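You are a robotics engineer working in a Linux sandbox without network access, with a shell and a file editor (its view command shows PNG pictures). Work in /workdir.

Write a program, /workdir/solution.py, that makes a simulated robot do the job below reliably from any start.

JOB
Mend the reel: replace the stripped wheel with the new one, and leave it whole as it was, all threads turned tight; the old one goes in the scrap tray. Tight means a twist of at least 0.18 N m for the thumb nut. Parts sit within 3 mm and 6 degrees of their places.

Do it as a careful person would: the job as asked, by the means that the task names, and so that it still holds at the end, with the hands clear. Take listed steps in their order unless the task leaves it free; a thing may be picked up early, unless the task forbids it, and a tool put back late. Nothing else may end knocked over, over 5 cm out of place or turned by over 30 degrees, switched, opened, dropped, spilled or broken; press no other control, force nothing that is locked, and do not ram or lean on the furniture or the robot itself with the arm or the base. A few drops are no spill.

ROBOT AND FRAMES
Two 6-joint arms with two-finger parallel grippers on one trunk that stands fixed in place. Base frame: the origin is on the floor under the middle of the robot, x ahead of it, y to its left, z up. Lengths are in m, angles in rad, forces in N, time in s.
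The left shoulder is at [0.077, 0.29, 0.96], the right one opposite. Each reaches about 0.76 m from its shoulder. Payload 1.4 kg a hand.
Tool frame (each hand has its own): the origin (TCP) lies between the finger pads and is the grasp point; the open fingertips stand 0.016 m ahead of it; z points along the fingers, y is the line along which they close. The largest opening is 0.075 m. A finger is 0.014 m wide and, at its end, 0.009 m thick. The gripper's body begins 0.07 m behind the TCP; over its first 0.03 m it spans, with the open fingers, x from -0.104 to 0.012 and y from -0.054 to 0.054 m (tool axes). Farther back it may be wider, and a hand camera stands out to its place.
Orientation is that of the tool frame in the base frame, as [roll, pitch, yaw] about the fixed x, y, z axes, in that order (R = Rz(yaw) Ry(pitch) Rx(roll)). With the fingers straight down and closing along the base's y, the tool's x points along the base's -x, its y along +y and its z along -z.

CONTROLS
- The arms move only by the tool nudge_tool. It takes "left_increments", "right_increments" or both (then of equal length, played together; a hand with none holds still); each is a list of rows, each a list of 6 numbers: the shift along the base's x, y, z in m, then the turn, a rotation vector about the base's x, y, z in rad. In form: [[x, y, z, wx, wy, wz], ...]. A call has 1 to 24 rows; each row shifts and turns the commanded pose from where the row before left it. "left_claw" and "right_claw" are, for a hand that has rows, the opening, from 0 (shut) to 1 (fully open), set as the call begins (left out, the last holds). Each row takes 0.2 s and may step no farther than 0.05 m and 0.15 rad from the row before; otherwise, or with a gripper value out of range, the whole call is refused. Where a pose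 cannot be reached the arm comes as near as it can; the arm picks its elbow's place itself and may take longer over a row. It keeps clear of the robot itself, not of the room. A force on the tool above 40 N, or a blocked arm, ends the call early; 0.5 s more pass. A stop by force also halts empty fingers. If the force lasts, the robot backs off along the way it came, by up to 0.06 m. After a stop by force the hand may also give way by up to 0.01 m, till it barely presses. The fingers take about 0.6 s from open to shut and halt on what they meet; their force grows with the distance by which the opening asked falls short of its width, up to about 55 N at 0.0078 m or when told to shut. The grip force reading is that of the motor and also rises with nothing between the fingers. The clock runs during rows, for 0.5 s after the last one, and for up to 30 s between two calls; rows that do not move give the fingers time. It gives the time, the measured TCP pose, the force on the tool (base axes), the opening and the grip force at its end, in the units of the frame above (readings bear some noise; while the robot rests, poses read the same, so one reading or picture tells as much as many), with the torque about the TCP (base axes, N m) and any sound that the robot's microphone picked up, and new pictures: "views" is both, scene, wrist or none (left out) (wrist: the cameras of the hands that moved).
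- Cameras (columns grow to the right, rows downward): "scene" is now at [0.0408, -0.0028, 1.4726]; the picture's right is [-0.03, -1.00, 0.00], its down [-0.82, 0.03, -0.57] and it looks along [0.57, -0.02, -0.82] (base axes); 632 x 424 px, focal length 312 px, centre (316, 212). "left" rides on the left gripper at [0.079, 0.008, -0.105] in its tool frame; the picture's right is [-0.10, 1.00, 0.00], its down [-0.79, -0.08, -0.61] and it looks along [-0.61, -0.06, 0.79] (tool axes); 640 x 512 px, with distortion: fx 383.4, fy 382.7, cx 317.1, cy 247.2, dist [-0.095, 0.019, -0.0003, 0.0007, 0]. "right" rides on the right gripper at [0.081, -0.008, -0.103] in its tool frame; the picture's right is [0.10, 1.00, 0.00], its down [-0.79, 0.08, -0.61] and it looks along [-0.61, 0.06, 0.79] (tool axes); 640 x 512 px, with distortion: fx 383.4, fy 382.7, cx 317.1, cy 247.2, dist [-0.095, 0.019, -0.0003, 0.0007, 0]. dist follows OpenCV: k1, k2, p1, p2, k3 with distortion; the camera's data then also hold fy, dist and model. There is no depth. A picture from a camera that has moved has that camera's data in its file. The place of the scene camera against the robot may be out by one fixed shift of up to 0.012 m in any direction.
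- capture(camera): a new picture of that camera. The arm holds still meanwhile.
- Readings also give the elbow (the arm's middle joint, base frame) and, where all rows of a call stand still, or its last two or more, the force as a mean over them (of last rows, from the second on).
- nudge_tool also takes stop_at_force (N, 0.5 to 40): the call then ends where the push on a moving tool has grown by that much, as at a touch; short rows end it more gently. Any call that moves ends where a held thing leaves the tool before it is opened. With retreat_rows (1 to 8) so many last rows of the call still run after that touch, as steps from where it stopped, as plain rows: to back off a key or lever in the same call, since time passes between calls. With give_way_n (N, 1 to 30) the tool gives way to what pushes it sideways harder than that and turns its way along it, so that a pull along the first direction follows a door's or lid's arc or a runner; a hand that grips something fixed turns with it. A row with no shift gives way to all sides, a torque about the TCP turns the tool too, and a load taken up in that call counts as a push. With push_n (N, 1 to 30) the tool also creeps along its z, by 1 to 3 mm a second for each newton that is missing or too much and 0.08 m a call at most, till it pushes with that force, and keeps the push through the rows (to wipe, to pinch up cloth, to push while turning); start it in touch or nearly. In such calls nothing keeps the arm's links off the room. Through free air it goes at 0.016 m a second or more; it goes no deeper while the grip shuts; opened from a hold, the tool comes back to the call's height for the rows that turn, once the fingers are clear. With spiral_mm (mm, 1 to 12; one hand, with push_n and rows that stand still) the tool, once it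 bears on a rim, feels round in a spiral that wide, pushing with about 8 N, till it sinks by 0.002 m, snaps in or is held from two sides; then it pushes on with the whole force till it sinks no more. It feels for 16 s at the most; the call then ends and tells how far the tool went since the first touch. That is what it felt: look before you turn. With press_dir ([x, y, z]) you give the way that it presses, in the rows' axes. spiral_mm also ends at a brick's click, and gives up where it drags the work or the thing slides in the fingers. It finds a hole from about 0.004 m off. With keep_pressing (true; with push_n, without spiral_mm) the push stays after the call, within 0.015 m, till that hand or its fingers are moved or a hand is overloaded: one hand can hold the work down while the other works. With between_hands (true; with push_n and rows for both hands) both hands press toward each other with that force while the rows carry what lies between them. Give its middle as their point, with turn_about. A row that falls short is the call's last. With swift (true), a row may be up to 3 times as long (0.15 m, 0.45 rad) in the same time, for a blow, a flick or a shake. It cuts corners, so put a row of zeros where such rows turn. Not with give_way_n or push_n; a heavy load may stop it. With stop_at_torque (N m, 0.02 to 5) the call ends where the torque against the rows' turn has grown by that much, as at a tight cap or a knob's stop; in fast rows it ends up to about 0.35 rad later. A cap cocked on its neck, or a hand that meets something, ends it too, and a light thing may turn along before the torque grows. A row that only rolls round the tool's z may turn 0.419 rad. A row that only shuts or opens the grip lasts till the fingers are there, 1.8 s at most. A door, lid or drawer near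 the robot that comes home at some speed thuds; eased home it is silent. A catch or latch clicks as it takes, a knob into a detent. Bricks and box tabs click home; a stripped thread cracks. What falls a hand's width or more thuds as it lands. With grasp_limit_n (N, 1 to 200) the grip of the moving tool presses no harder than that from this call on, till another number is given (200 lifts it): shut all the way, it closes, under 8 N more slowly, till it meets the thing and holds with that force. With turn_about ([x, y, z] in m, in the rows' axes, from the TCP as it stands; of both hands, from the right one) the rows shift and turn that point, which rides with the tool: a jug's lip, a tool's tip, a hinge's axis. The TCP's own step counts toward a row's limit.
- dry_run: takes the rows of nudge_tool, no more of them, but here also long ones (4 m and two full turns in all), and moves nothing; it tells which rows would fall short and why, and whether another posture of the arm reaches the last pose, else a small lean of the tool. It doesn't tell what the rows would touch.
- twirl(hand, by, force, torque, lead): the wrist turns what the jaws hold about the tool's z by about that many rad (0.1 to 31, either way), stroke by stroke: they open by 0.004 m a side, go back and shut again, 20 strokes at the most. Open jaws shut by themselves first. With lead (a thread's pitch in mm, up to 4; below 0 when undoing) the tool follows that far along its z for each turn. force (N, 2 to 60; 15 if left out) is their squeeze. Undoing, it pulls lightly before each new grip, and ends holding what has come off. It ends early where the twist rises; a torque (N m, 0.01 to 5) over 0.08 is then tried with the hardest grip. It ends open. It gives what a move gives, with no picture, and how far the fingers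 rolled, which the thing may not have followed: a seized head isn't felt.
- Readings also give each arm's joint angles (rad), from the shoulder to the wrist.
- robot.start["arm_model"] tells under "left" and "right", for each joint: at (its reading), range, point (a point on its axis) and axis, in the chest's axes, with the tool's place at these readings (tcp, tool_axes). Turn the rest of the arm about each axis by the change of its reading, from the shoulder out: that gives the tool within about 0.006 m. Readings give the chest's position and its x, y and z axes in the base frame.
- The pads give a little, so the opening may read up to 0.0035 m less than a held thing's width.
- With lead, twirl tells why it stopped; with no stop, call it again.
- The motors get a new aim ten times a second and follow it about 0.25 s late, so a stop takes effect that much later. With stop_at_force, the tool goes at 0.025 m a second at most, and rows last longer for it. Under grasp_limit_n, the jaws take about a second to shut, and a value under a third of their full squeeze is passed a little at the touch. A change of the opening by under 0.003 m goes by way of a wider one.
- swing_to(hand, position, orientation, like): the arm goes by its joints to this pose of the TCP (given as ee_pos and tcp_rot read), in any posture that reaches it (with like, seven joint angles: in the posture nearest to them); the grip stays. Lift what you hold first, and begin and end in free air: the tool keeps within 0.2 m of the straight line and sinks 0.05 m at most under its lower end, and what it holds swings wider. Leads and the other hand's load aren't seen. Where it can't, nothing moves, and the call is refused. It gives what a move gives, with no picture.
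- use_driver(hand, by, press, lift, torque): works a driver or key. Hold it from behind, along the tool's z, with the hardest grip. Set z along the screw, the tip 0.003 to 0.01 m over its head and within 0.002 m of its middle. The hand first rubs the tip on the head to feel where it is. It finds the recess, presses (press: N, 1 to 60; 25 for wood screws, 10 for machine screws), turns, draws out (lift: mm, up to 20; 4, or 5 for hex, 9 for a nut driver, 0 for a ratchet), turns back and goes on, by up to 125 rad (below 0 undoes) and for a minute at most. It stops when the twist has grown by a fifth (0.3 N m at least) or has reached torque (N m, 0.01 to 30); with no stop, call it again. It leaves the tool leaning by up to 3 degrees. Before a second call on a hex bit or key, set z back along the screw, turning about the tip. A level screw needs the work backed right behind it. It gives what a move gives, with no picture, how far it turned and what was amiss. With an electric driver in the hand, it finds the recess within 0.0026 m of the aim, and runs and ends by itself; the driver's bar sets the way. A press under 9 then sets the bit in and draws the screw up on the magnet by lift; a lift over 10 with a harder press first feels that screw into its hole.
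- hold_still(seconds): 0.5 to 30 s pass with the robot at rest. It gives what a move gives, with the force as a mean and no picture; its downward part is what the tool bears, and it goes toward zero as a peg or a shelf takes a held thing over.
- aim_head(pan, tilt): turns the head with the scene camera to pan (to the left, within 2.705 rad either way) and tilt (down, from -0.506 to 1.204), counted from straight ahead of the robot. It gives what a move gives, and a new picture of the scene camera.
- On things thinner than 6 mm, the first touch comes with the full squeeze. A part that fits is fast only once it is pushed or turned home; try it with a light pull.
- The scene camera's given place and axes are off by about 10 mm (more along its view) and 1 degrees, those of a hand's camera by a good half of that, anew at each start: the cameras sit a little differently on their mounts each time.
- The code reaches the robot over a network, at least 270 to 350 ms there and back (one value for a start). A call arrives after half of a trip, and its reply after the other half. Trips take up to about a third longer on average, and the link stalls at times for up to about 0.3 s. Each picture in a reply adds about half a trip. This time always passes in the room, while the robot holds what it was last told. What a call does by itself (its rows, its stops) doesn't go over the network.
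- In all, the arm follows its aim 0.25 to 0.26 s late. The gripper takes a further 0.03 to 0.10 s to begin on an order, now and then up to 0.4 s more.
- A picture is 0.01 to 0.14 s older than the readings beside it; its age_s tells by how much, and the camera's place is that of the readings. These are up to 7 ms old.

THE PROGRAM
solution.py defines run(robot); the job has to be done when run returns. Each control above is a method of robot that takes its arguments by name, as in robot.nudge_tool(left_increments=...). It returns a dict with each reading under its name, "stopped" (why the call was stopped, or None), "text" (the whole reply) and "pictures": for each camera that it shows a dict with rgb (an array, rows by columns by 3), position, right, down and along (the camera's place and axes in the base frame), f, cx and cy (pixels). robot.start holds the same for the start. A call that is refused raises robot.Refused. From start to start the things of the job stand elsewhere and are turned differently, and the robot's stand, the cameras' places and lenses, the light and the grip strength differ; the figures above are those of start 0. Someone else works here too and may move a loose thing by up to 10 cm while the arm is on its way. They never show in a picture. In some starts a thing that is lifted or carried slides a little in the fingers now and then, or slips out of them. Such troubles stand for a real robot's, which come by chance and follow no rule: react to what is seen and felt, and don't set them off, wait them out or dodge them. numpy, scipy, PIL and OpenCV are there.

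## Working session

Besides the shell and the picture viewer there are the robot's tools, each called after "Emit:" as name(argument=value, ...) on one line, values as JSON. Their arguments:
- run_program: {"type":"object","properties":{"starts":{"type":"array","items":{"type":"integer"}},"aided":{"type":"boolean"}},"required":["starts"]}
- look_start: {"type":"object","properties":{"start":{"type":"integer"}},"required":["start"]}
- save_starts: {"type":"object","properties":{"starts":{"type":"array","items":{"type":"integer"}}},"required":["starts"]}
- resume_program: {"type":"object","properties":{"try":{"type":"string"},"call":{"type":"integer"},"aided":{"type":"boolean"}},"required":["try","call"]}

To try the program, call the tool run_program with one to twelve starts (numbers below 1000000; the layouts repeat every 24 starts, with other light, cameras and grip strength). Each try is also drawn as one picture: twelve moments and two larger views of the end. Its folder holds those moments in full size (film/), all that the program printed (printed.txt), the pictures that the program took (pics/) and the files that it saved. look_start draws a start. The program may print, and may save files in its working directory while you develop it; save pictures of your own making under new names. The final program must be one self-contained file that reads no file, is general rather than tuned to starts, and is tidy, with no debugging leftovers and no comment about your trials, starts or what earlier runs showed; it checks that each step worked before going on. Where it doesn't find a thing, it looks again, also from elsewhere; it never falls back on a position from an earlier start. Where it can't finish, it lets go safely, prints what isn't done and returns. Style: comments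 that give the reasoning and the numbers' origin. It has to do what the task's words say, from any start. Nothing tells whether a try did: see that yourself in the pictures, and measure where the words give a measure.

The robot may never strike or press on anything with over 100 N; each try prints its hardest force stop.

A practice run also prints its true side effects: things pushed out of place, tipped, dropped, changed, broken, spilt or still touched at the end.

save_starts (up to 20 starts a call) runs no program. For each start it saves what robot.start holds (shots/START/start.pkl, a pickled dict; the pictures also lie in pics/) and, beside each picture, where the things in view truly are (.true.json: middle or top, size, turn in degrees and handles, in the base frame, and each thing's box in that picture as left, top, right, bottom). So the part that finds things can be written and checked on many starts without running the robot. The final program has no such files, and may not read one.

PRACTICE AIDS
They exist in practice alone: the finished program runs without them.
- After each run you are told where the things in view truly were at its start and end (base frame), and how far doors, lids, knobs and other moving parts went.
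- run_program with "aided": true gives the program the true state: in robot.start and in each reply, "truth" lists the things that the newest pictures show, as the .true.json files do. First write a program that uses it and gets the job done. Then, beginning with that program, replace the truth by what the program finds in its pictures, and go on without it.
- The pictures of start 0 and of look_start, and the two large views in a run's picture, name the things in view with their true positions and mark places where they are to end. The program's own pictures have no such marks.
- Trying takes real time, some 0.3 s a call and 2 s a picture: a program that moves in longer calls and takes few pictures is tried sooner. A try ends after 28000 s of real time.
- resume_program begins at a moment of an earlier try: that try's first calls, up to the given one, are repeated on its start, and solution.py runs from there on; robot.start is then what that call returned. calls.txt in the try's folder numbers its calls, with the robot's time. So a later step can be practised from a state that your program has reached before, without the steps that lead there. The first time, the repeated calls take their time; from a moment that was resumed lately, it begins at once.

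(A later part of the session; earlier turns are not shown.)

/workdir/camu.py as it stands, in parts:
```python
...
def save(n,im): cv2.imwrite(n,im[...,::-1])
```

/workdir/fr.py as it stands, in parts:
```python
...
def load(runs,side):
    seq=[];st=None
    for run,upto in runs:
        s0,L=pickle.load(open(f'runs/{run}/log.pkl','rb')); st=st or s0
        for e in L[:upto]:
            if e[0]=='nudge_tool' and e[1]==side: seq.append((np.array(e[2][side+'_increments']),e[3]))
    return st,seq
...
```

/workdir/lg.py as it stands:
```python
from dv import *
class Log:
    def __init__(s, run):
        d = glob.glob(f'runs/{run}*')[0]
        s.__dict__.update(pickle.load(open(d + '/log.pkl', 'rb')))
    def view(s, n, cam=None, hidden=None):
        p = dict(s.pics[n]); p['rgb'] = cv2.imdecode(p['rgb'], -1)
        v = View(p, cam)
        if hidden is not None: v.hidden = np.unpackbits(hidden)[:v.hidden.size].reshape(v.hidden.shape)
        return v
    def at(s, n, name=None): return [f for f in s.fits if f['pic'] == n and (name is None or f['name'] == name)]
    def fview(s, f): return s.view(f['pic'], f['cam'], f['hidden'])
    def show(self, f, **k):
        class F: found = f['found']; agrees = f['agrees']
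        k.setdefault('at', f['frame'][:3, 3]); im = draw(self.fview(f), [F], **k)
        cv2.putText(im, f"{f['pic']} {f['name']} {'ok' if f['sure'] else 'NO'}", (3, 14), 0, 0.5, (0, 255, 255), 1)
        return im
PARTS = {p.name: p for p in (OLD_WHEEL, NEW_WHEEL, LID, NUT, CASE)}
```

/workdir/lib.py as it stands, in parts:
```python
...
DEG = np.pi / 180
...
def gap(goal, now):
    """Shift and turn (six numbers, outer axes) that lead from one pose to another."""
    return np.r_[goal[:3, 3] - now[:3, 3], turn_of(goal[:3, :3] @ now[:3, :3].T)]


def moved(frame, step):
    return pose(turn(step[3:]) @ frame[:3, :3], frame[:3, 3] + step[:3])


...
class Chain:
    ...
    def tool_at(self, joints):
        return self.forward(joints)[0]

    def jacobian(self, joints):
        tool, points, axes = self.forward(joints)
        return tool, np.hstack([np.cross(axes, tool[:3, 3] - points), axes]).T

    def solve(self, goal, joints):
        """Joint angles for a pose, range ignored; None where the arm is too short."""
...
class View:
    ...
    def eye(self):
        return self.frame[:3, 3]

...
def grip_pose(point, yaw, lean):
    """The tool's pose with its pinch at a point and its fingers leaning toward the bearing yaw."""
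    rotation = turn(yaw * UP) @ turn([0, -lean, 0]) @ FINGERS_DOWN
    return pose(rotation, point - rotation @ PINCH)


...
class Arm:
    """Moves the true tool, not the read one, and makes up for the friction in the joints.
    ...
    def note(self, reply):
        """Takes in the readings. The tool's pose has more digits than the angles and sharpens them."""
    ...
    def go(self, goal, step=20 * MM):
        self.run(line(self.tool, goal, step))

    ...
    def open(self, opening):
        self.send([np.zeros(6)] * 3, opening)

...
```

View /workdir/v.png

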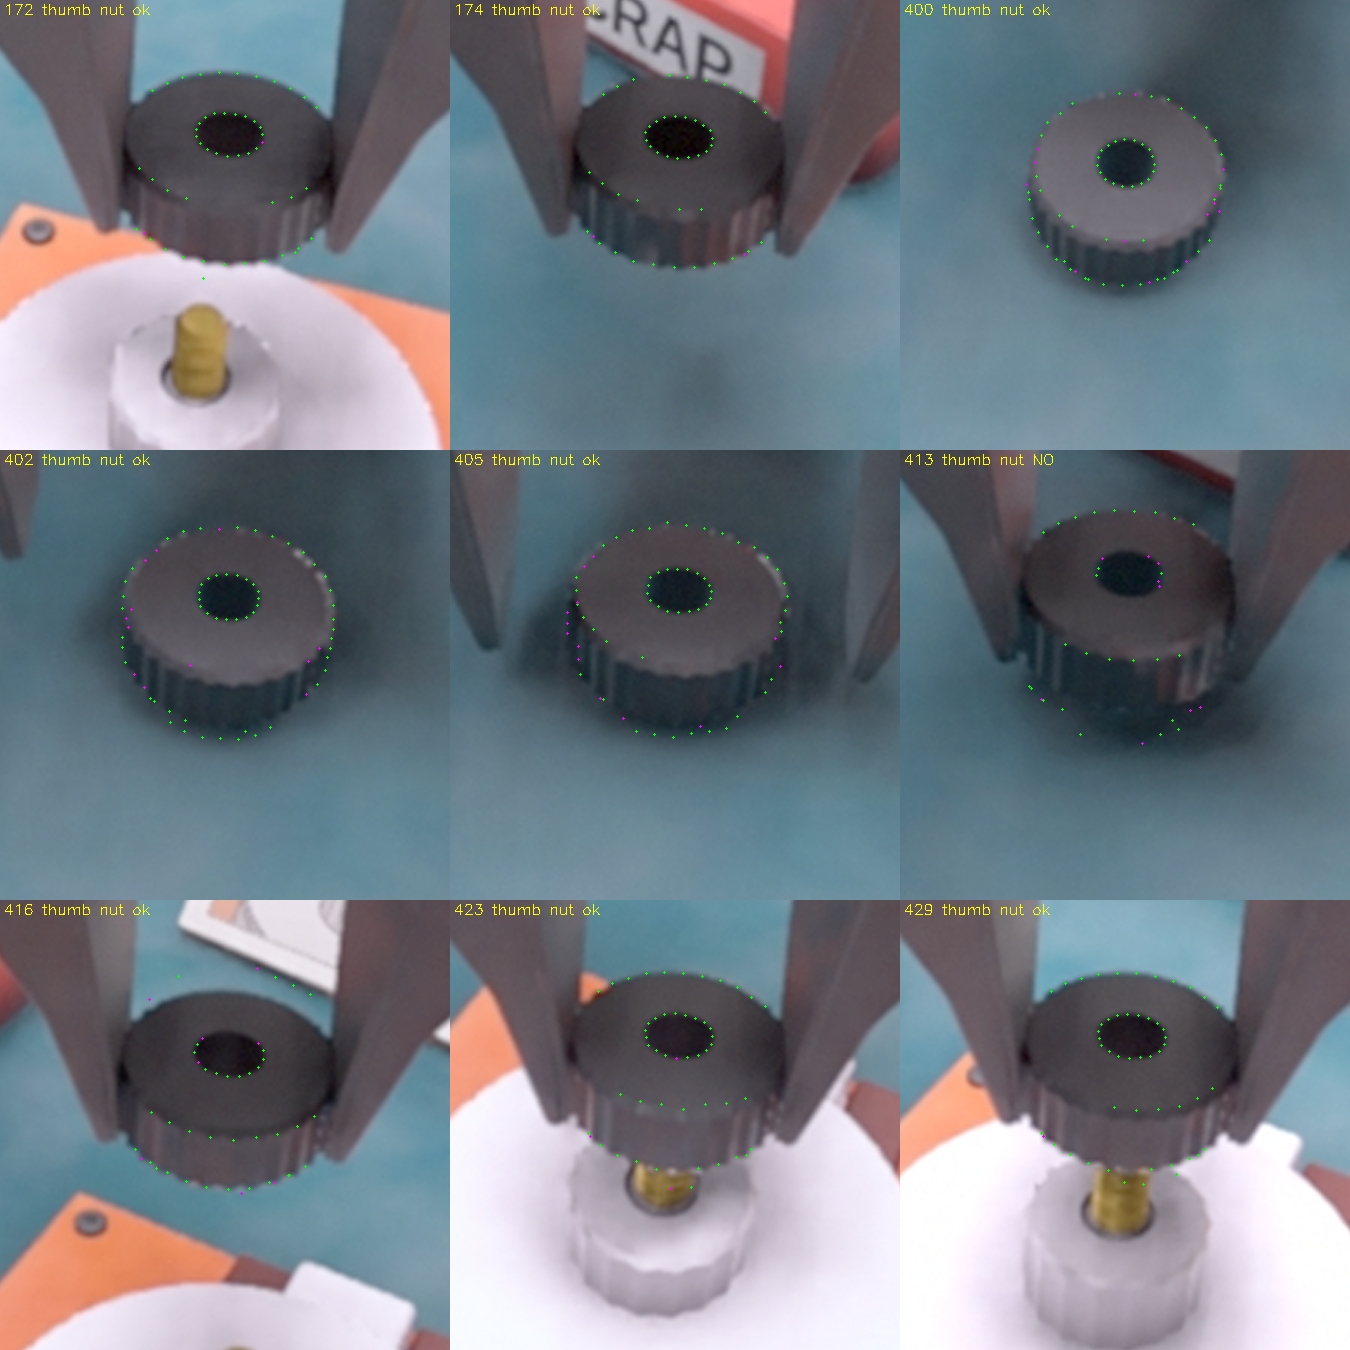

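```bash
cd /workdir && cat > t7.py <<'EOF'
from lg import *
import matplotlib
EOF
python3 t7.py 2>&1 | tail -1; cat > t7.py <<'EOF'
from lg import *
L=Log('015')
class R: start=L.start
arm=Arm(R,'right'); ch=arm.chain
aim=ch.tool_at(arm.joints); rows=[]
for n,(name,k,r) in enumerate(L.log,1):
    if name!='nudge_tool' or 'right_increments' not in k: continue
    q0=arm.joints; a0=ch.solve(aim,q0)
    for row in k['right_increments']: aim=moved(aim,np.array(row))
    arm.note(r); c=ch.solve(aim,arm.joints)
    J=ch.jacobian(arm.joints)[1]
    tau=J.T@np.r_[r['right_force'],r['right_ft_torque']]
    rows.append(np.r_[n,(c-a0)*1e3,(arm.joints-q0)*1e3,(c-arm.joints)*1e3,tau,gap(aim,ch.tool_at(arm.joints))*1e3])
rows=np.array(rows); np.save('rows.npy',rows)
for r in rows[150:235]: print(int(r[0]),'cmd',r[1:7].round(0),'dq',r[7:13].round(0),'lead',r[13:19].round(0),'tau',r[19:25].round(1))
EOF
python3 t7.py
```

```text
ModuleNotFoundError: No module named 'matplotlib'
179 cmd [ 0.  7. 17. -8. -1. 10.] dq [-0.  5.  2. -1. -1.  2.] lead [  6.  19.  11. -13.  -1.  10.] tau [ 0.3 -1.7 -1.1 -0.2 -0.1 -0. ]
180 cmd [ -0.   8.   2. -11.   0.   1.] dq [-0.  1. -0. -0.  0. -0.] lead [  6.  26.  13. -24.  -1.  11.] tau [ 0.6 -1.5 -0.4  0.3 -0.2  0. ]
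181 cmd [ 4.  6.  1. -7.  0. -0.] dq [ 2. -0.  0. -1.  0. -0.] lead [  8.  31.  14. -30.  -1.  11.] tau [-0.  -2.  -0.3  0.6  0.  -0.1]
182 cmd [ -0. -20.  -7.  18.   2.  -4.] dq [-1. -0. -2.  1. -1. -0.] lead [  9.  12.   9. -13.   2.   8.] tau [ 0.1 -0.7 -0.   0.3 -0.   0.1]
183 cmd [ 0. -0.  0. -0.  0.  0.] dq [-1. -0.  0.  0.  0. -0.] lead [ 10.  12.   9. -13.   2.   9.] tau [ 0.  -0.6 -0.   0.3  0.  -0. ]
184 cmd [ -0. -70. -28.  69.   0.  -0.] dq [  1. -43. -11.  53.  -1.   1.] lead [  8. -16.  -8.   3.   3.   8.] tau [-0.   1.1  1.1  0.4  0.   0. ]
185 cmd [ -4. -50. -26.  76.   3.   0.] dq [ -2. -43. -34.  79.   3.   0.] lead [  6. -22.  -0.  -0.   4.   8.] tau [ 0.1  0.7  0.4  0.  -0.1 -0. ]
186 cmd [-1128.  -648.    61.   909.    -0.  -143.] dq [-1116.  -667.    58.   904.    -0.  -122.] lead [ -6.  -2.   2.   5.   4. -13.] tau [ 0.3  0.6  1.9  0.9 -0.4  0.2]
188 cmd [ 828.  436.   46. -751.   -5.  114.] dq [ 812.  426.   50. -738.   -9.  104.] lead [10.  8. -2. -9.  7. -3.] tau [-0.4  0.3  1.3  1.   0.2 -0. ]
190 cmd [ 7. 11. -8. -2.  2.  9.] dq [ 4. 11. -7. -3.  1.  1.] lead [13.  9. -3. -9.  9.  5.] tau [-0.3  0.4  1.3  0.9  0.1 -0. ]
191 cmd [   3.   81.   91. -155.    1.    3.] dq [   2.   84.   66. -146.    1.    1.] lead [ 14.   7.  22. -18.  10.   7.] tau [-0.2 -0.5 -0.1  0.2  0.1 -0. ]
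193 cmd [  0.  14.  15. -30.   2.   2.] dq [  2.  14.  18. -38.   3.  -0.] lead [ 12.   6.  19. -10.   8.   8.] tau [-0.2 -0.6 -0.5 -0.1  0.  -0. ]
194 cmd [ -3. -29. -17.   7.  -6.   1.] dq [-2. -4. -0. -0. -2. -0.] lead [ 10. -19.   2.  -2.   5.  10.] tau [ 0.2  0.9  1.7  0.9 -0.1  0. ]
195 cmd [-0. 29. -2.  8.  6.  2.] dq [ 2.  2. -2.  4.  2. -0.] lead [ 9.  8.  2.  2.  9. 12.] tau [-0.2  0.3  1.2  0.8  0.1 -0.1]
196 cmd [-1. -0.  0.  4. -6.  2.] dq [1. 0. 1. 2. 0. 5.] lead [6. 8. 1. 4. 2. 8.] tau [-0.2  0.3  0.8  0.5  0.1 -0.1]
197 cmd [ -2.  -0.  -1.   2.  -1. -10.] dq [-2.  0. -1.  3. -1. -2.] lead [7. 8. 1. 3. 2. 0.] tau [-0.4  0.1  0.6  0.4  0.1 -0. ]
198 cmd [ 0. -0.  0. -0.  0.  0.] dq [-2.  2. -6.  9. -1. -4.] lead [ 9.  6.  8. -6.  3.  4.] tau [ 0.1  0.3  0.8  0.5 -0.1  0. ]
199 cmd [ -0. -41. -16.  35.   0.  -0.] dq [  2. -17.  -5.  22.   1.   0.] lead [  7. -19.  -3.   7.   2.   3.] tau [ 0.1  0.8  0.5 -0.1 -0.1  0. ]
200 cmd [ -3. -14. -15.  28.  -1.  -0.] dq [ -2. -12. -17.  34.   0.  -0.] lead [  6. -22.  -0.   1.   1.   4.] tau [ 0.2  0.6  0.2 -0.2 -0.1  0.1]
201 cmd [ -1. -15. -11.  25.  -1.  -0.] dq [ -1. -14. -14.  28.  -0.  -1.] lead [  7. -23.   3.  -2.  -0.   5.] tau [-0.2  0.6  0.1 -0.2  0.1  0. ]
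202 cmd [  0. -14. -12.  24.  -1.   6.] dq [  0. -13. -13.  24.  -3.   2.] lead [  6. -24.   4.  -3.   1.   9.] tau [-0.2  1.   0.8  0.1  0.1 -0.1]
203 cmd [ -0. -14. -13.  23.   6. -10.] dq [  0. -20. -11.  21.   3.  -3.] lead [  6. -18.   2.  -0.   4.   1.] tau [-0.   0.7  0.1 -0.3 -0.   0.1]
204 cmd [ -1. -12. -13.  24.  -6.  10.] dq [ -0.  -9. -11.  24.  -1.   1.] lead [  6. -22.  -0.   1.  -1.  11.] tau [-0.2  0.8  0.4 -0.1  0.1 -0. ]
205 cmd [  0. -12. -14.  25.   0.   1.] dq [ -0. -13. -17.  26.  -2.   0.] lead [  6. -20.   2.  -1.   2.  11.] tau [ 0.1  0.7  0.6  0.1  0.  -0. ]
207 cmd [-396.  333. -267.  -41.    7.   -4.] dq [-390.  313. -277.  -35.    2.   -1.] lead [-0.  0. 13. -7.  7.  7.] tau [ 0.2  0.4  1.4  1.  -0.1 -0. ]
209 cmd [  -3.   63.   60. -112.    3.  -10.] dq [ -1.  58.  44. -98.   3.  -3.] lead [ -1.   5.  29. -21.   6.   0.] tau [-0.2 -0.5 -0.6 -0.2  0.   0. ]
210 cmd [ -1.   5.   5. -14.   0.   9.] dq [ -2.   5.  12. -21.   2.   1.] lead [ -0.   6.  23. -15.   5.   8.] tau [ 0.5 -0.5 -0.2  0.1 -0.2  0. ]
211 cmd [  4.   9. -15. -10.  -6.   1.] dq [ 2. 13. -6. -2.  0.  3.] lead [  1.   2.  14. -23.  -2.   5.] tau [-0.   0.5  2.   1.5  0.  -0. ]
212 cmd [ -4.   9.  21. -15.  -2. -10.] dq [-2.  4. -0. -3. -1. -1.] lead [ -1.   7.  36. -35.  -3.  -3.] tau [ 0.5 -2.  -1.  -0.  -0.1  0. ]
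213 cmd [ 4.  4.  1. -5. -0.  0.] dq [ 1. -0.  0.  0.  1.  1.] lead [  2.  10.  37. -40.  -4.  -4.] tau [-0.1 -2.  -1.  -0.   0.1  0. ]
214 cmd [-4.  5.  1. -6.  0.  0.] dq [-1. -0.  1. -2. -0. -1.] lead [ -0.  15.  37. -44.  -4.  -3.] tau [ 0.1 -2.1 -1.1 -0.   0.1  0. ]
215 cmd [  0. -16. -12.  22.   4.   4.] dq [-0. -1. -1.  1.  0. -0.] lead [ -0.  -0.  26. -23.  -0.   1.] tau [ 0.5 -1.1 -1.  -0.4 -0.1  0.1]
216 cmd [ 0.  0. -0.  0.  0.  0.] dq [-0. -0.  1. -3. -1. -0.] lead [  0.   0.  25. -20.   1.   1.] tau [ 0.  -0.1 -0.5 -0.3 -0.   0. ]
217 cmd [ -0. -65. -32.  61.   0.  -0.] dq [ -0. -36. -18.  47.   1.  -0.] lead [  0. -28.  10.  -5.  -0.   1.] tau [ 0.1  0.8  0.6  0.1 -0.   0. ]
218 cmd [  0. -44. -26.  77.  -3.   0.] dq [ -0. -46. -26.  75.  -1.  -0.] lead [  1. -27.  10.  -3.  -2.   1.] tau [ 0.2  1.2  0.7 -0.  -0.1  0. ]
219 cmd [-441. -752.  239.  775.    9. -128.] dq [-436. -756.  239.  774.    4. -118.] lead [ -4. -22.  11.  -3.   4.  -9.] tau [ 0.2  0.6  0.7 -0.2 -0.3  0.1]
221 cmd [ 840.  468.   43. -754.   -5.  129.] dq [ 822.  442.   46. -739.   -9.  121.] lead [ 13.   4.   7. -17.   7.  -1.] tau [ 0.2  0.4  1.6  1.2 -0.1  0. ]
223 cmd [11.  2. -0. -7.  2. -0.] dq [  9.   1.  -1. -13.  -0.  -0.] lead [ 16.   6.   8. -12.  10.  -1.] tau [-0.4  0.2  0.7  0.5  0.1 -0. ]
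224 cmd [ 2.  2. 19.  6.  3. 10.] dq [ 3.  2.  6. -1.  3. -6.] lead [15.  6. 21. -4.  9. 15.] tau [-0.1 -1.1 -0.9 -0.2  0.  -0. ]
225 cmd [  -3.  134.  101. -232.   -7.    6.] dq [   3.  134.  104. -224.   -1.   11.] lead [  9.   6.  17. -12.   3.  10.] tau [ 0.3 -0.3  1.   0.9 -0.1  0. ]
227 cmd [ -4.  14. -10. -24.  -1. -10.] dq [ -3.  11.   1. -17.  -1.  -4.] lead [  7.   8.   6. -18.   3.   4.] tau [ 0.3  0.7  1.6  0.9 -0.1  0.1]
228 cmd [-1.  0. -1. -6.  0. -0.] dq [ -1.   2.  -2. -10.  -1.  -0.] lead [  7.   6.   7. -14.   4.   4.] tau [ 0.   0.3  1.1  0.8 -0.   0. ]
229 cmd [  0. -29.  17.   5.   6.   0.] dq [ 1. -6.  9. -4.  1.  0.] lead [  7. -17.  14.  -5.   9.   3.] tau [-0.1  0.4 -0.4 -0.5  0.   0. ]
230 cmd [ -1.  29. -16.   8.  -0.  -0.] dq [ 0.  4. -4.  9.  3. -1.] lead [ 6.  7.  3. -5.  5.  4.] tau [ 0.1  0.5  1.5  0.9 -0.1  0. ]
231 cmd [-1. -0. -4.  0. -6. 11.] dq [ 0.  1. -3. -0. -1.  4.] lead [ 5.  6.  2. -5.  0. 11.] tau [ 0.1  0.   0.8  0.6 -0.  -0. ]
232 cmd [ 0. -0.  0. -0.  0. -0.] dq [-2.  0.  1. -3.  1. -0.] lead [ 7.  6.  1. -2. -0. 11.] tau [-0.   0.3  1.1  0.7  0.1 -0. ]
233 cmd [ -0. -44.  -7.  22.   1.  -0.] dq [  1. -18. -11.  24.  -1.   0.] lead [  6. -21.   5.  -4.   1.  11.] tau [-0.1  0.7  0.2 -0.2  0.1 -0.1]
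234 cmd [ -2. -17.  -8.  27.   6.  -0.] dq [ -2. -16.  -5.  23.   1.  -0.] lead [  6. -21.   1.  -0.   7.  11.] tau [ 0.3  1.   0.5 -0.  -0.1 -0. ]
235 cmd [  4. -17.  -9.  29.  -0.   0.] dq [  2. -18.  -6.  24.  -0.   1.] lead [  8. -20.  -2.   5.   7.  11.] tau [ 0.1  1.   0.6 -0.  -0.   0. ]
236 cmd [ -3. -16. -14.  30.   1.  -7.] dq [ -1. -13. -20.  37.   3.  -0.] lead [  6. -23.   4.  -2.   5.   4.] tau [ 0.4  1.3  1.3  0.4 -0.2  0. ]
237 cmd [  3. -16. -11.  24.  -5.   0.] dq [  3. -18. -12.  25.  -2.  -2.] lead [  7. -21.   5.  -3.   1.   5.] tau [-0.   1.4  1.8  0.7 -0.   0.1]
238 cmd [ -2. -15. -11.  23.   0.  10.] dq [ -5. -15.  -5.  17.  -2.   3.] lead [ 10. -21.  -1.   3.   3.  12.] tau [-0.1  0.9  0.7  0.1  0.1 -0. ]
239 cmd [  3. -14. -12.  30.   6.  -9.] dq [  2. -16. -17.  35.   1.  -3.] lead [ 11. -19.   4.  -2.   8.   6.] tau [-0.4  0.8  0.6  0.1  0.2  0. ]
240 cmd [  1. -13. -13.  25.   1.   9.] dq [  1. -14.  -7.  23.   0.   2.] lead [ 12. -18.  -2.   1.   9.  12.] tau [ 0.   0.9  0.5 -0.1 -0.   0. ]
241 cmd [  1. -13. -14.  26.   1.  -8.] dq [  2. -11. -17.  26.   7.  -1.] lead [ 10. -19.   1.   0.   4.   5.] tau [-0.1  0.8  0.5 -0.   0.   0. ]
242 cmd [ -2. -12. -14.  26.  -6.   0.] dq [ -0. -10. -15.  28.  -1.   0.] lead [  8. -21.   1.  -1.  -1.   5.] tau [-0.2  0.8  0.3 -0.2  0.1 -0. ]
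244 cmd [  251.   831. -1199.   396.    -6.     8.] dq [  245.   807. -1202.   396.    -8.    11.] lead [13.  3.  4. -1.  1.  1.] tau [-0.2  0.8  1.5  1.5  0.1  0. ]
246 cmd [  9. -80.  95. -30.   7.  11.] dq [ 10. -47.  82. -23.   1.   2.] lead [ 12. -30.  17.  -8.   7.  11.] tau [-0.2 -0.6 -1.8 -1.9  0.1 -0. ]
247 cmd [  -2.   48.   82. -111.    3.    1.] dq [   1.   12.   78. -106.    2.   -1.] lead [  9.   6.  21. -13.   8.  12.] tau [-0.1 -0.8 -0.5 -0.1  0.   0. ]
248 cmd [ -2.   7. -16.  -0.   1.   1.] dq [-1.  3.  0. -5.  1.  3.] lead [ 8. 10.  4. -8.  8. 11.] tau [-0.2  0.2  0.9  1.   0.1 -0.1]
249 cmd [-0.  2.  2.  2. -0. -8.] dq [ 0. -0.  2. -6.  2. -1.] lead [ 8. 12.  4. -1.  6.  4.] tau [ 0.3 -0.9 -0.7 -0.3 -0.1  0.1]
250 cmd [ 0.  3. 19. -7. -6.  0.] dq [ 1.  6.  9. -2. -1. -1.] lead [ 7.  9. 14. -6.  1.  5.] tau [-0.3  0.6  1.5  1.4  0.1  0. ]
251 cmd [ -2.   7.  -9. -13.  -1.   8.] dq [-2.  8. -7. -4. -1.  2.] lead [  8.   9.  11. -15.   2.  11.] tau [-0.1  0.8  1.7  1.6  0.1 -0. ]
252 cmd [ 0.  2. 18. -5. -0. -8.] dq [  1.   2.  11. -10.   1.  -1.] lead [  6.   9.  18. -10.   1.   4.] tau [-0.1 -1.2 -0.9 -0.3  0.   0. ]
253 cmd [ -1.   5.   5. -10.  -1.  -0.] dq [ -0.   0.  10. -10.   0.   1.] lead [  6.  14.  13. -10.  -0.   3.] tau [-0.2 -1.6 -1.2 -0.4  0.   0. ]
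254 cmd [ -1.   8. -12.  -7.  -1.  -1.] dq [ -1.   7. -14.  -2.  -2.  -0.] lead [  6.  15.  15. -15.   1.   2.] tau [-0.5 -1.4 -0.8 -0.1  0.1  0. ]
255 cmd [ 0.  3. 17. -5.  6.  0.] dq [-1.  0.  1. -1. -0.  0.] lead [  7.  18.  32. -20.   7.   2.] tau [ 0.1 -3.3 -2.8 -1.3 -0.   0.1]
256 cmd [ -0. -12. -14.  10.  -2.   3.] dq [-0. -1. -2.  1. -1. -0.] lead [  7.   7.  19. -11.   5.   5.] tau [ 0.3 -1.1 -1.2 -0.8 -0.1  0. ]
257 cmd [-0.  0. -0.  0. -0. -0.] dq [ 0.  1.  0.  0. -0. -1.] lead [  6.   7.  19. -11.   6.   6.] tau [ 0.5 -0.2  0.1  0.3 -0.2  0. ]
258 cmd [ -0. -48. -43.  61.   0.  -0.] dq [ -0.  -1. -60.  70.   2.   1.] lead [  6. -40.  36. -21.   4.   5.] tau [ 0.7  0.2 -1.2 -1.6 -0.2  0. ]
259 cmd [ -0. -39. -36.  56.  -6.  -3.] dq [  1. -48. -14.  39.  -0.   0.] lead [  5. -31.  15.  -4.  -1.   2.] tau [ 0.   0.6 -0.2 -0.6  0.   0. ]
260 cmd [-1088. -1160.  1043.   421.     6.  -146.] dq [-1076. -1186.  1055.   412.    -1.  -135.] lead [-6. -5.  3.  5.  6. -9.] tau [ 0.1  0.3  1.2  0.6 -0.2  0.1]
262 cmd [ 829.  437.   54. -766.   -0.  122.] dq [ 809.  432.   57. -754.   -3.  110.] lead [14.  1.  0. -7.  9.  3.] tau [-0.4  0.5  1.9  1.4  0.2 -0. ]
263 cmd [-0. -0.  0. -0. -0. -0.] dq [-2. -1. -0.  1. -2.  0.] lead [16.  1.  0. -9. 11.  3.] tau [-0.3 -0.2 -0.1 -0.   0.1 -0.1]
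265 cmd [-413.    7.  234. -222.  -11.  -15.] dq [-394.    9.  205. -211.    6.  -10.] lead [ -3.  -1.  30. -20.  -6.  -1.] tau [ 0.2 -0.5 -0.6 -0.2 -0.1  0.1]
266 cmd [ 0. -0. -0.  0.  0.  0.] dq [-0. -0.  0.  0.  0. -0.] lead [ -3.  -1.  30. -20.  -6.  -1.] tau [ 0.5 -0.7 -0.9 -0.4 -0.2  0.1]
268 cmd [-26.  56.  28. -82.  -6. -10.] dq [-29.  53.  32. -86.  -9. -12.] lead [  1.   2.  27. -17.  -3.   1.] tau [ 0.2 -0.7 -0.7 -0.2 -0.1  0.1]
270 cmd [ 0. -0. -0.  0.  0.  0.] dq [-2. -0.  1. -0. -3. -0.] lead [  3.   2.  25. -16.   0.   1.] tau [-0.1 -0.4 -0.2  0.   0.1 -0. ]
271 cmd [  2.  42.  16. -55.   6.   8.] dq [  0.  39.  14. -45.   0.   2.] lead [  5.   6.  27. -26.   6.   7.] tau [ 0.  -0.4 -0.2  0.  -0.  -0. ]
273 cmd [  5.  23.  -0. -27.   7.   2.] dq [  3.  23.   6. -40.   5.  -1.] lead [  7.   6.  21. -14.   8.   9.] tau [-0.2 -1.1 -1.  -0.3  0.1 -0. ]
274 cmd [  2.  -0. -12.  13.   1.   2.] dq [ 1.  3. -1.  1.  0.  1.] lead [ 7.  3. 10. -2.  9. 11.] tau [-0.2  0.3  0.9  0.5  0.1 -0.1]
275 cmd [  1. -30.  -5.  12.   2.   2.] dq [ 1. -3. -6. 14.  6.  5.] lead [  7. -24.  11.  -4.   5.   8.] tau [-0.2  0.6  0.1 -0.2  0.1 -0. ]
276 cmd [ 0.  0. 15. -6. -6. -8.] dq [ 0. -4.  3. -1. -1. -2.] lead [  7. -20.  24. -10.  -0.   2.] tau [-0.  -0.4 -1.5 -1.  -0.   0. ]
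277 cmd [ -4.  30. -15.  -2.  -4.  -0.] dq [-0.  7. -4.  2.  0.  0.] lead [  3.   2.  13. -14.  -4.   2.] tau [-0.1  0.3  1.   0.6  0.1 -0. ]
278 cmd [ 0.  0.  0. -0.  0.  0.] dq [-1.  0. -0. -0. -5. -1.] lead [  5.   2.  13. -14.   1.   2.] tau [-0.2 -0.1  0.4  0.4  0.1 -0. ]
```

```bash
cd /workdir && cat > t8.py <<'EOF'
from lg import *
import sys
L=Log(sys.argv[1])
class R: start=L.start
arm=Arm(R,'right'); ch=arm.chain
aim=ch.tool_at(arm.joints); D=[]
contact={m[8] for m in L.moves if m[7].get('free')==False}
for n,(name,k,r) in enumerate(L.log,1):
    if name!='nudge_tool' or 'right_increments' not in k: continue
    q0=arm.joints; a0=ch.solve(aim,q0); rows=np.array(k['right_increments'])
    for row in rows[:-3]: aim=moved(aim,row)
    a1=ch.solve(aim,q0)
    for row in rows[-3:]: aim=moved(aim,row)
    arm.note(r); c=ch.solve(aim,arm.joints)
    D.append(dict(n=n,dq=arm.joints-q0,dc=c-a0,last=c-a1,lead=c-arm.joints,q=arm.joints,J=ch.jacobian(arm.joints)[1],free=n not in contact,nrows=len(rows),tool=ch.tool_at(arm.joints)))
pickle.dump(D,open('D.pkl','wb'))
# near the post only, short moves
S=[d for d in D if d['free'] and d['nrows']<=10 and np.linalg.norm(d['tool'][:2,3]-[0.4,-0.155])<0.04 and not 405<d['n']<413]
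print(len(S))
mean=np.zeros((6,2))
for j in range(6):
    for s in (0,1):
        v=np.array([d['lead'][j] for d in S if d['dq'][j]*(2*s-1)>0.002 and d['dc'][j]*(2*s-1)>0])*1e3
        mean[j,s]=v.mean(); print(j,'+' if s else '-',len(v),v.mean().round(1),v.std().round(1))
Rr=[];C=[]
for d in S:
    if (np.abs(d['dq'][1:4])>0.003).all():
        r=d['lead']*1e3-mean[np.arange(6),(d['dq']>0).astype(int)]
        r[[0,4,5]]=0
        Rr.append(r[1:4]); C.append(np.r_[d['n'],d['J']@r])
Rr=np.array(Rr);C=np.array(C)
print(len(Rr),np.corrcoef(Rr.T),Rr.std(0)); print(C[:,1:].std(0)); print(np.corrcoef(C[:,1:].T))
print('autocorr',[np.corrcoef(C[:-1,i],C[1:,i])[0,1].round(2) for i in range(1,7)])
EOF
python3 t8.py 015
```

```text
297
0 - 31 6.8 3.4
0 + 36 8.8 3.0
1 - 79 -21.9 3.5
1 + 53 3.5 4.0
2 - 87 4.6 5.7
2 + 60 18.5 7.0
3 - 80 -8.9 4.8
3 + 93 -2.4 4.0
4 - 25 0.7 3.0
4 + 39 6.3 2.5
5 - 34 4.4 2.7
5 + 43 12.0 2.9
71 [[ 1.   -0.78  0.51]
 [-0.78  1.   -0.75]
 [ 0.51 -0.75  1.  ]] [3.49 5.89 4.08]
[1.19 0.47 0.83 1.16 2.94 0.  ]
[[ 1.    1.    0.55  0.52 -0.52  0.02]
 [ 1.    1.    0.55  0.52 -0.52  0.02]
 [ 0.55  0.55  1.    0.52 -0.52 -0.07]
 [ 0.52  0.52  0.52  1.   -1.   -0.26]
 [-0.52 -0.52 -0.52 -1.    1.    0.26]
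 [ 0.02  0.02 -0.07 -0.26  0.26  1.  ]]
autocorr [np.float64(0.47), np.float64(0.46), np.float64(0.02), np.float64(0.02), np.float64(0.03), np.float64(0.03)]
```

```bash
cd /workdir && ls ex runs; for f in ex/*.py; do echo "== $f: $(grep -v '^\s*$' $f | head -3 | cut -c1-150 | tr '\n' '|')"; done | cut -c1-260
```

```text
ex:
arm0.py
dev.py
e1.py

runs:
002_start1
004_start1
005_start5
008_start0
008_start1
008_start20
008_start8
009_start5
010_start5
011_start5
012_start5
013_start5
014_start0
014_start11
014_start12
014_start15
014_start17
014_start2
014_start20
014_start21
014_start4
014_start7
014_start8
014_start9
015_start5
== ex/arm0.py: import pickle|np.set_printoptions(precision=2,suppress=True,linewidth=200)|LOG=[]|
== ex/dev.py: # ======================= development wrapper (not part of the solution)|import pickle, traceback, functools, time as _time, os|np.set_printoptions(precision=2, suppress=True, linewidth=220)|
== ex/e1.py: def job(robot):|    c=np.array([t for t in robot.start['truth'] if t['name']=='reel lid'][0]['centre']); c[2]=0|    A={k:Arm(robot,k,robot.start) for k in ('left','right')}|
```

```bash
cd /workdir && python3 - <<'EOF'
from lg import *
D=pickle.load(open('D.pkl','rb'))
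L=Log('015')
for d in D:
    if np.abs(d['dc']).max()<1e-4:
        k=L.log[d['n']-1][1]
        if k.get('right_claw',0)>0 and L.log[d['n']-3][2].get('right_width',1)>0.03: print(d['n'],d['nrows'],(d['dq']*1e3).round(1),(d['J']@d['dq']*1e3).round(1))
print(L.log[262][2]['text'])
EOF
```

```text
11 3 [ 1.9  6.  -7.2  1.5  1.2  1.3] [ 1.3  1.1 -0.3 -0.9 -0.   0.3]
263 3 [-1.6 -0.5 -0.2  1.4 -1.7  0.2] [-0.1 -0.3  0.2  1.3  1.2 -1.3]
266 3 [-0.2 -0.1  0.2  0.1  0.  -0.1] [-0.1 -0.1 -0.  -0.1  0.1 -0.1]
270 3 [-2.1 -0.1  1.1 -0.4 -3.4 -0.1] [-0.4 -0.1 -0.2  3.3  0.4 -1.2]
339 3 [-1.1 -0.2  0.8  0.6 -0.5  1.7] [-0.3 -0.4 -0.1  0.4  1.4 -2.6]
342 3 [-0.2  0.6 -1.   0.5  0.  -0.1] [ 0.2 -0.1  0.  -0.   0.1 -0.1]
346 3 [ 0.4  1.8  8.3 -6.9  2.   1.4] [-1.8 -0.1 -2.5 -1.6  3.3 -1.5]
396 3 [-2.  -1.4  1.   0.4 -2.   0.6] [-0.2 -0.4  0.2  1.9  0.7 -2.1]
399 3 [ 0.4  0.9 -0.6 -1.8 -0.   0.2] [ 0.3  0.5 -0.2  1.  -1.2  0.2]
403 3 [1.5 3.  0.6 0.  3.4 3.8] [-0.7 -0.4 -1.3 -4.1  1.3 -3. ]
clock: 626.6
left_ee_pos: [0.2406, 0.3667, 0.9893]
left_tcp_rot: [-3.124, 0.032, -2.814]
left_force: [-0.6, -0.8, 0.5]
left_mean force: [0.01, 0.08, -0.03]
left_ft_torque: [0.01, -0.02, -0.03]
left_width: 0.0749
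left_finger_force: 0.1
left_joint angles: [-0.361, -0.164, 0.0, 1.934, 1.34, 1.552, -0.033]
left_elbow: [0.0354, 0.291, 1.2141]
right_ee_pos: [0.388, -0.1753, 0.8541]
right_tcp_rot: [3.136, 0.246, -2.794]
right_force: [0.2, -0.9, 0.4]
right_mean force: [-0.9, -0.3, -0.15]
right_ft_torque: [0.01, -0.04, 0.04]
right_width: 0.0753
right_finger_force: 0.2
right_joint angles: [0.361, 0.342, 0.0, 1.925, 0.63, 1.569, 0.014]
right_elbow: [0.1608, -0.2618, 1.2088]
right joints allow a turn about the tool's z of: [2.094, -2.094]
chest position: [-0.0001, -0.0002, 0.9599]
chest axes: [[1.0, 0.0, 0.0], [0.0, 1.0, 0.0], [0.0, 0.0, 1.0]]
head pan, tilt: [-0.099, 0.948]
```

```bash
cd /workdir && cat > ex/e2.py <<'EOF'
import pickle
np.set_printoptions(precision=2, suppress=True, linewidth=220)
def run(robot):
    arm = Arm(robot, 'right'); ch = arm.chain
    arm.go(grip_pose(np.array([0.42, -0.17, 0.90]), 0.3, 15 * DEG))
    base = arm.tool; out = {}
    def do(tag, rows, **k):
        r = robot.nudge_tool(right_increments=[list(map(float, x)) for x in rows], **k); arm.note(r)
        out.setdefault(tag, []).append(np.r_[gap(arm.tool, base) * 1e3, arm.joints * 1e3, r['clock']])
    Z = np.zeros(6); X = np.eye(6) * 1e-3
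    for i in range(10): do('zero1', [Z])
    for i in range(6): do('zero8', [Z] * 8)
    for i in range(8): do('tiny1', [X[0] * 0.01])
    for i in range(6): do('tiny8', [X[0] * 0.01] * 8)
    for i in range(24): do('down.5', [X[2] * -0.5])
    for i in range(8):
        do('back', [X[2] * 15]); do('rep4', [X[2] * -3.75] * 4)
    for i in range(8):
        do('back', [X[2] * 15]); do('rep1', [X[2] * -15])
    for i in range(8):
        do('back', [X[2] * 15]); do('repF', [X[2] * -3.75] * 4, stop_at_force=30)
    for i in range(8):
        do('back', [X[2] * 15]); do('rep12', [X[2] * -1.25] * 12 + [Z] * 3)
    for t, v in out.items():
        v = np.array(v); print(t, 'std', v[:, :6].std(0), v[:, 6:12].std(0))
        if t != 'back':
            for x in v: print('   ', x[:6], (x[6:12] - v[0, 6:12]).round(1), x[12])
    pickle.dump(out, open('e2.pkl', 'wb'))
EOF
cp solution.py sol_dev015.py; cat lib.py ex/e2.py > solution.py
```

```text
(no output)
```

Emit:
run_program(starts=[5])

```text
start 5: the program ran to its end; ended at 181 s after 119 calls; force stops 0; side effects: none; picture: runs/016_start5/film.png
truly, at the start (base frame, m): reel case middle [0.401, -0.17, 0.785], turned -90.0 degrees; new wheel middle [0.386, -0.32, 0.752], turned 152.0 degrees; reel lid middle [0.39, -0.17, 0.79], turned -90.0 degrees; thumb nut middle [0.39, -0.17, 0.809], turned -90.0 degrees; scrap tray top [0.5, 0.02, 0.744], turned -90.0 degrees; scrap tray middle [0.5, 0.02, 0.755], turned -90.0 degrees; leaflet middle [0.651, -0.281, 0.873], turned -100.0 degrees
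truly, at the end (base frame, m): reel case middle [0.401, -0.17, 0.785], turned -90.0 degrees; new wheel middle [0.386, -0.32, 0.752], turned 152.0 degrees; reel lid middle [0.39, -0.17, 0.79], turned -90.0 degrees; thumb nut middle [0.39, -0.17, 0.809], turned -90.0 degrees; scrap tray top [0.5, 0.02, 0.744], turned -90.0 degrees; scrap tray middle [0.5, 0.02, 0.755], turned -90.0 degrees; leaflet middle [0.651, -0.281, 0.873], turned -100.0 degrees
[  6.6    3.11  -8.52   3.47 -19.63  10.3 ] [ 1.6  3.  -2.2 -1.   0.5 -1.1] 95.6
    [  7.36   3.11  -8.49   3.9  -20.63   9.97] [ 0.9  4.7 -4.6 -1.3  0.3 -1.4] 98.4
    [  6.04   2.42 -10.62   2.17 -17.32   9.71] [ 0.6  4.4  4.1 -6.1  0.8 -1.6] 101.5
rep1 std [0.5  0.44 0.46 0.63 1.61 1.23] [1.05 0.32 1.92 1.31 0.05 0.3 ]
    [  6.85   2.89 -10.57   3.65 -21.37   9.88] [0. 0. 0. 0. 0. 0.] 103.6
    [  6.33   3.07 -10.29   2.79 -19.65  11.46] [ 1.  -0.2 -1.1  3.1  0.1 -0.6] 105.8
    [  6.73   3.29  -9.61   3.11 -20.54  11.53] [ 1.2  0.  -4.   5.   0.1 -0.5] 108.0
    [  7.03   3.44  -9.91   3.6  -21.88  11.57] [ 1.3  0.3 -3.   2.3  0.1 -0.4] 110.2
    [  6.27   3.16 -10.64   2.76 -19.35  11.56] [ 1.3  0.3 -0.3  2.2  0.  -0.5] 112.4
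    [  7.16   2.31 -10.18   3.38 -20.44   7.99] [-1.7  0.8 -2.8  3.  -0.   0.2] 114.6
    [  7.63   3.26  -9.52   4.28 -23.09   9.96] [ 0.2  0.6 -5.   2.5  0.   0.1] 116.8
    [  5.98   2.18 -10.86   2.07 -17.46   9.51] [-0.9  0.1  0.7  3.4  0.  -0.5] 119.0
repF std [0.42 0.22 0.66 0.48 1.21 0.77] [0.6  0.47 2.37 1.96 0.08 0.36]
    [  5.49   2.35 -11.14   1.82 -16.01   9.83] [0. 0. 0. 0. 0. 0.] 121.7
    [  5.78   2.53 -11.15   2.21 -17.08   9.9 ] [ 0.2  0.3 -0.2 -1.2  0.   0.1] 124.5
    [  5.35   2.35 -11.97   1.69 -16.03  11.06] [ 0.2  0.3  2.9 -3.3 -0.1 -1. ] 127.2
    [  5.31   2.87 -11.83   1.98 -16.94  11.61] [ 1.5 -0.1  3.1 -3.9  0.1 -0.3] 130.0
    [  6.26   2.61 -11.24   2.89 -19.23   9.81] [-0.   0.1  0.5 -4.1  0.1 -0. ] 132.8
    [  6.09   2.52 -11.54   2.39 -17.76   9.79] [-0.1  1.1  0.3 -3.2  0.  -0.1] 135.8
    [  5.23   2.07 -12.52   1.69 -16.02   9.65] [-0.4  0.1  5.5 -5.6  0.1 -0.3] 138.6
    [  4.97   2.53 -13.1    1.19 -15.09  11.41] [ 1.   1.3  6.2 -6.4  0.1 -0.6] 141.4
rep12 std [0.54 0.25 0.74 1.15 2.46 0.7 ] [0.61 0.26 3.21 5.23 0.28 0.43]
    [  6.03   2.25 -11.81   2.15 -17.58   9.55] [0. 0. 0. 0. 0. 0.] 146.4
    [  5.87   2.37 -10.78   1.89 -16.5    9.71] [ 0.4 -0.4 -3.8  5.3 -0.1  0.2] 151.3
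    [  4.52   2.16 -11.75  -0.03 -11.82  11.21] [ 1.2  0.  -0.8  7.  -0.  -0.5] 156.4
    [  5.81   2.39 -10.33   1.37 -15.47  10.94] [ 0.6 -0.  -6.3  8.5 -0.2 -0.8] 161.3
    [  5.67   2.54 -10.99   1.13 -15.41  11.18] [ 1.1  0.5 -4.2  6.1  0.1 -0.5] 166.3
    [  5.33   1.8  -10.1    0.32 -12.54   9.77] [-0.5  0.1 -7.6 12.9 -0.2 -0.7] 171.3
    [  4.77   2.3  -10.19  -0.73 -11.02  11.2 ] [ 1.5  0.5 -7.9 14.6  0.4 -0.3] 176.3
    [  4.88   1.84  -9.6   -1.25 -10.92  11.02] [ 0.5 -0.1 -9.6 17.1  0.7 -1.2] 181.3
```

```bash
cd /workdir && head -75 runs/016_start5/printed.txt
```

```text
zero1 std [0.18 0.15 0.08 0.17 0.53 0.38] [0.23 0.31 0.67 0.34 0.1  0.19]
    [ 0.15  0.11  0.06  0.29 -0.87  0.05] [0. 0. 0. 0. 0. 0.] 4.1
    [ 0.15  0.19  0.15  0.4  -1.01  0.13] [ 0.2 -0.1 -0.1  0.1 -0.   0.1] 5.2
    [ 0.22  0.19  0.15  0.43 -1.15  0.1 ] [ 0.1  0.  -0.3 -0.  -0.   0.1] 6.2
    [ 0.29  0.26  0.15  0.53 -1.32  0.15] [ 0.2  0.2 -0.5 -0.1 -0.   0.1] 7.3
    [ 0.29  0.35  0.23  0.64 -1.46  0.23] [ 0.4  0.1 -0.7 -0.  -0.1  0.3] 8.5
    [ 0.43  0.39  0.26  0.51 -1.4   0.82] [ 0.4  0.7 -1.7  0.4 -0.1 -0.3] 9.6
    [ 0.42  0.47  0.26  0.58 -1.43  0.9 ] [ 0.6  0.7 -1.7  0.4 -0.1 -0.2] 10.6
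    [ 0.54  0.48  0.29  0.82 -2.14  0.88] [ 0.6  0.4 -1.4 -0.4 -0.1 -0.2] 11.7
    [ 0.62  0.48  0.29  0.85 -2.28  0.85] [ 0.5  0.6 -1.6 -0.5 -0.1 -0.3] 12.8
    [ 0.66  0.55  0.29  0.62 -2.52  0.96] [ 0.8  0.7 -1.7 -0.6  0.2 -0.2] 13.9
zero8 std [0.21 0.22 0.05 0.14 0.39 1.03] [0.37 0.74 1.   0.4  0.17 0.66]
    [ 0.77  0.65  0.4   0.85 -3.15  1.01] [0. 0. 0. 0. 0. 0.] 16.4
    [ 0.97  0.77  0.36  0.77 -2.83  1.06] [ 0.1  1.2 -1.5  0.7 -0.   0.1] 18.9
    [ 1.04  0.85  0.45  0.91 -3.11  1.11] [ 0.2  1.2 -1.8  0.7 -0.   0.1] 21.4
    [ 1.13  0.88  0.45  0.97 -3.29  1.93] [ 0.2  1.4 -2.1  0.5 -0.2 -0.6] 23.9
    [ 1.29  1.18  0.32  1.11 -3.84  3.34] [ 0.8  1.9 -2.2 -0.4 -0.4 -1.4] 26.3
    [ 1.43  1.28  0.43  1.16 -3.89  3.39] [ 1.   2.4 -3.4  0.2 -0.4 -1.4] 28.8
tiny1 std [0.06 0.05 0.03 0.08 0.16 0.03] [0.08 0.13 0.2  0.1  0.01 0.05]
    [ 1.55  1.29  0.46  1.29 -4.39  3.37] [0. 0. 0. 0. 0. 0.] 29.9
    [ 1.54  1.37  0.46  1.36 -4.42  3.44] [ 0.2  0.  -0.1 -0.  -0.   0.1] 31.0
    [ 1.54  1.37  0.46  1.36 -4.42  3.44] [ 0.2  0.  -0.1 -0.  -0.   0.1] 32.0
    [ 1.62  1.37  0.46  1.39 -4.56  3.42] [ 0.1  0.2 -0.2 -0.1 -0.   0.1] 33.2
    [ 1.62  1.37  0.46  1.39 -4.56  3.42] [ 0.1  0.2 -0.2 -0.1 -0.   0.1] 34.2
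    [ 1.69  1.45  0.46  1.49 -4.73  3.46] [ 0.2  0.4 -0.5 -0.3 -0.   0.1] 35.3
    [ 1.69  1.45  0.46  1.49 -4.73  3.46] [ 0.2  0.4 -0.5 -0.3 -0.   0.1] 36.5
    [ 1.69  1.45  0.54  1.53 -4.84  3.46] [ 0.2  0.2 -0.5 -0.1 -0.   0.1] 37.5
tiny8 std [0.09 0.08 0.01 0.75 0.39 0.44] [0.49 0.33 0.5  0.22 0.86 0.33]
    [ 1.76  1.53  0.54  1.63 -5.01  3.51] [0. 0. 0. 0. 0. 0.] 40.0
    [ 1.85  1.48  0.57  1.46 -4.7   3.44] [-0.2  0.5 -0.9  0.7  0.  -0.1] 42.5
    [ 1.93  1.55  0.57  0.83 -5.14  3.41] [ 0.3  0.7 -1.1  0.6  0.9  0.1] 45.0
    [ 1.91  1.6   0.57  0.02 -5.42  3.46] [ 0.8  0.7 -1.1  0.6  1.8  0.4] 47.5
    [ 1.98  1.68  0.57  0.12 -5.59  3.5 ] [ 0.9  0.9 -1.4  0.4  1.8  0.5] 50.0
    [ 2.04  1.7   0.57 -0.37 -5.9   4.65] [ 1.2  1.  -1.5  0.3  2.1 -0.5] 52.5
down.5 std [0.9  0.34 2.95 0.94 3.29 1.58] [ 0.52  3.04  8.09 12.97  0.46  1.56]
    [ 2.04  1.7   0.57 -0.37 -5.9   4.65] [0. 0. 0. 0. 0. 0.] 53.5
    [ 2.5   1.64  0.17  0.65 -6.41  3.24] [-0.9  1.1  0.1 -2.1 -0.6  0.7] 54.6
    [  3.94   1.8    0.08   2.57 -11.42   2.99] [-1.9  1.7  0.2 -8.1 -0.9  0. ] 55.7
    [  4.39   2.46   0.     4.17 -13.9    7.13] [ -0.9   1.6   0.9 -11.6  -2.4  -2.9] 56.9
    [  4.46   2.28  -0.15   2.71 -13.88   6.82] [ -0.8   2.2   0.6 -11.4  -0.9  -2.9] 57.9
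    [  4.53   2.36  -0.23   2.77 -13.94   6.87] [ -0.7   2.5   0.5 -11.7  -0.9  -2.8] 59.0
    [  4.53   2.36  -0.23   2.77 -13.94   6.87] [ -0.7   2.5   0.5 -11.7  -0.9  -2.8] 60.1
    [  5.25   2.61  -0.87   3.19 -16.71   6.19] [ -0.5   3.4   2.  -16.9  -0.2  -2.1] 61.2
    [  5.3    3.28  -1.58   4.2  -18.58   8.72] [  1.    3.2   5.5 -22.2  -0.8  -3. ] 62.3
    [  5.52   2.7   -1.67   3.82 -18.6    6.19] [ -0.5   3.4   5.5 -22.3  -0.1  -2.1] 63.4
    [  5.23   2.48  -2.25   3.27 -17.14   6.09] [ -0.8   4.    7.  -22.8  -0.2  -2.2] 64.5
    [  5.57   2.54  -2.33   3.42 -18.69   8.62] [ -0.8   3.9   7.5 -24.8  -0.5  -4.8] 65.6
    [  5.49   2.46  -2.41   3.28 -18.41   8.57] [ -0.9   3.9   7.8 -24.8  -0.4  -4.9] 66.7
    [  5.44   2.72  -4.35   2.87 -16.59   8.83] [ -0.3   7.3  10.8 -29.3  -0.6  -4.5] 67.9
    [  5.12   2.42  -4.83   2.52 -15.37   8.08] [ -0.8   7.4  12.5 -29.8  -0.6  -4.2] 69.0
    [  5.55   2.26  -5.11   2.97 -17.3    7.79] [ -1.5   7.2  14.1 -33.2  -0.5  -4.7] 70.2
    [  5.48   2.26  -5.19   2.9  -17.05   7.82] [ -1.4   7.2  14.3 -33.2  -0.5  -4.6] 71.2
    [  5.36   2.75  -5.27   2.92 -17.05   8.37] [ -0.1   7.5  14.3 -33.4  -0.3  -3.9] 72.4
    [  4.77   2.3   -6.98   2.3  -15.72   8.15] [ -0.6   7.7  20.9 -38.8  -0.2  -4.2] 73.4
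    [  4.67   2.3   -6.95   2.32 -15.71   8.18] [ -0.5   7.3  21.3 -38.8  -0.3  -4.2] 74.5
    [  5.19   2.34  -7.28   2.98 -16.93   7.98] [ -1.    8.3  21.4 -41.3  -0.5  -4.4] 75.6
    [  5.12   2.34  -7.36   2.91 -16.68   8.01] [ -0.9   8.3  21.7 -41.3  -0.5  -4.3] 76.7
    [  5.42   2.58  -7.95   2.82 -16.09   8.12] [ -0.7  10.7  20.6 -42.1  -0.6  -4.1] 77.8
    [  5.65   2.68  -7.98   3.21 -17.21   8.15] [ -0.6  10.6  21.  -43.5  -0.6  -4.1] 79.0
back std [0.67 0.54 1.21 1.25 2.42 1.18] [1.26 1.43 4.03 4.04 0.52 0.7 ]
rep4 std [0.53 0.3  0.78 0.69 1.17 0.75] [0.58 1.61 2.79 1.77 0.32 0.58]
    [  6.08   2.41  -8.04   4.08 -19.24   7.82] [0. 0. 0. 0. 0. 0.] 81.7
    [  5.64   2.58  -8.95   3.82 -18.41   9.31] [ 0.8  0.3  3.3 -2.7 -0.2 -0.6] 84.5
    [  6.83   2.79  -8.16   4.19 -20.3    9.92] [ 0.4  2.3 -2.6 -0.7 -0.2 -1.7] 87.3
    [  6.65   3.23  -8.71   4.24 -20.17   9.63] [ 1.6  2.8 -1.1 -2.6  0.1 -0.3] 90.1
    [  5.96   2.92  -9.46   2.8  -17.67  10.31] [ 1.7  3.2  1.1 -2.4  0.4 -1. ] 92.8
    [  6.6    3.11  -8.52   3.47 -19.63  10.3 ] [ 1.6  3.  -2.2 -1.   0.5 -1.1] 95.6
    [  7.36   3.11  -8.49   3.9  -20.63   9.97] [ 0.9  4.7 -4.6 -1.3  0.3 -1.4] 98.4
    [  6.04   2.42 -10.62   2.17 -17.32   9.71] [ 0.6  4.4  4.1 -6.1  0.8 -1.6] 101.5
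rep1 std [0.5  0.44 0.46 0.63 1.61 1.23] [1.05 0.32 1.92 1.31 0.05 0.3 ]
    [  6.85   2.89 -10.57   3.65 -21.37   9.88] [0. 0. 0. 0. 0. 0.] 103.6
    [  6.33   3.07 -10.29   2.79 -19.65  11.46] [ 1.  -0.2 -1.1  3.1  0.1 -0.6] 105.8
    [  6.73   3.29  -9.61   3.11 -20.54  11.53] [ 1.2  0.  -4.   5.   0.1 -0.5] 108.0
    [  7.03   3.44  -9.91   3.6  -21.88  11.57] [ 1.3  0.3 -3.   2.3  0.1 -0.4] 110.2
    [  6.27   3.16 -10.64   2.76 -19.35  11.56] [ 1.3  0.3 -0.3  2.2  0.  -0.5] 112.4
```

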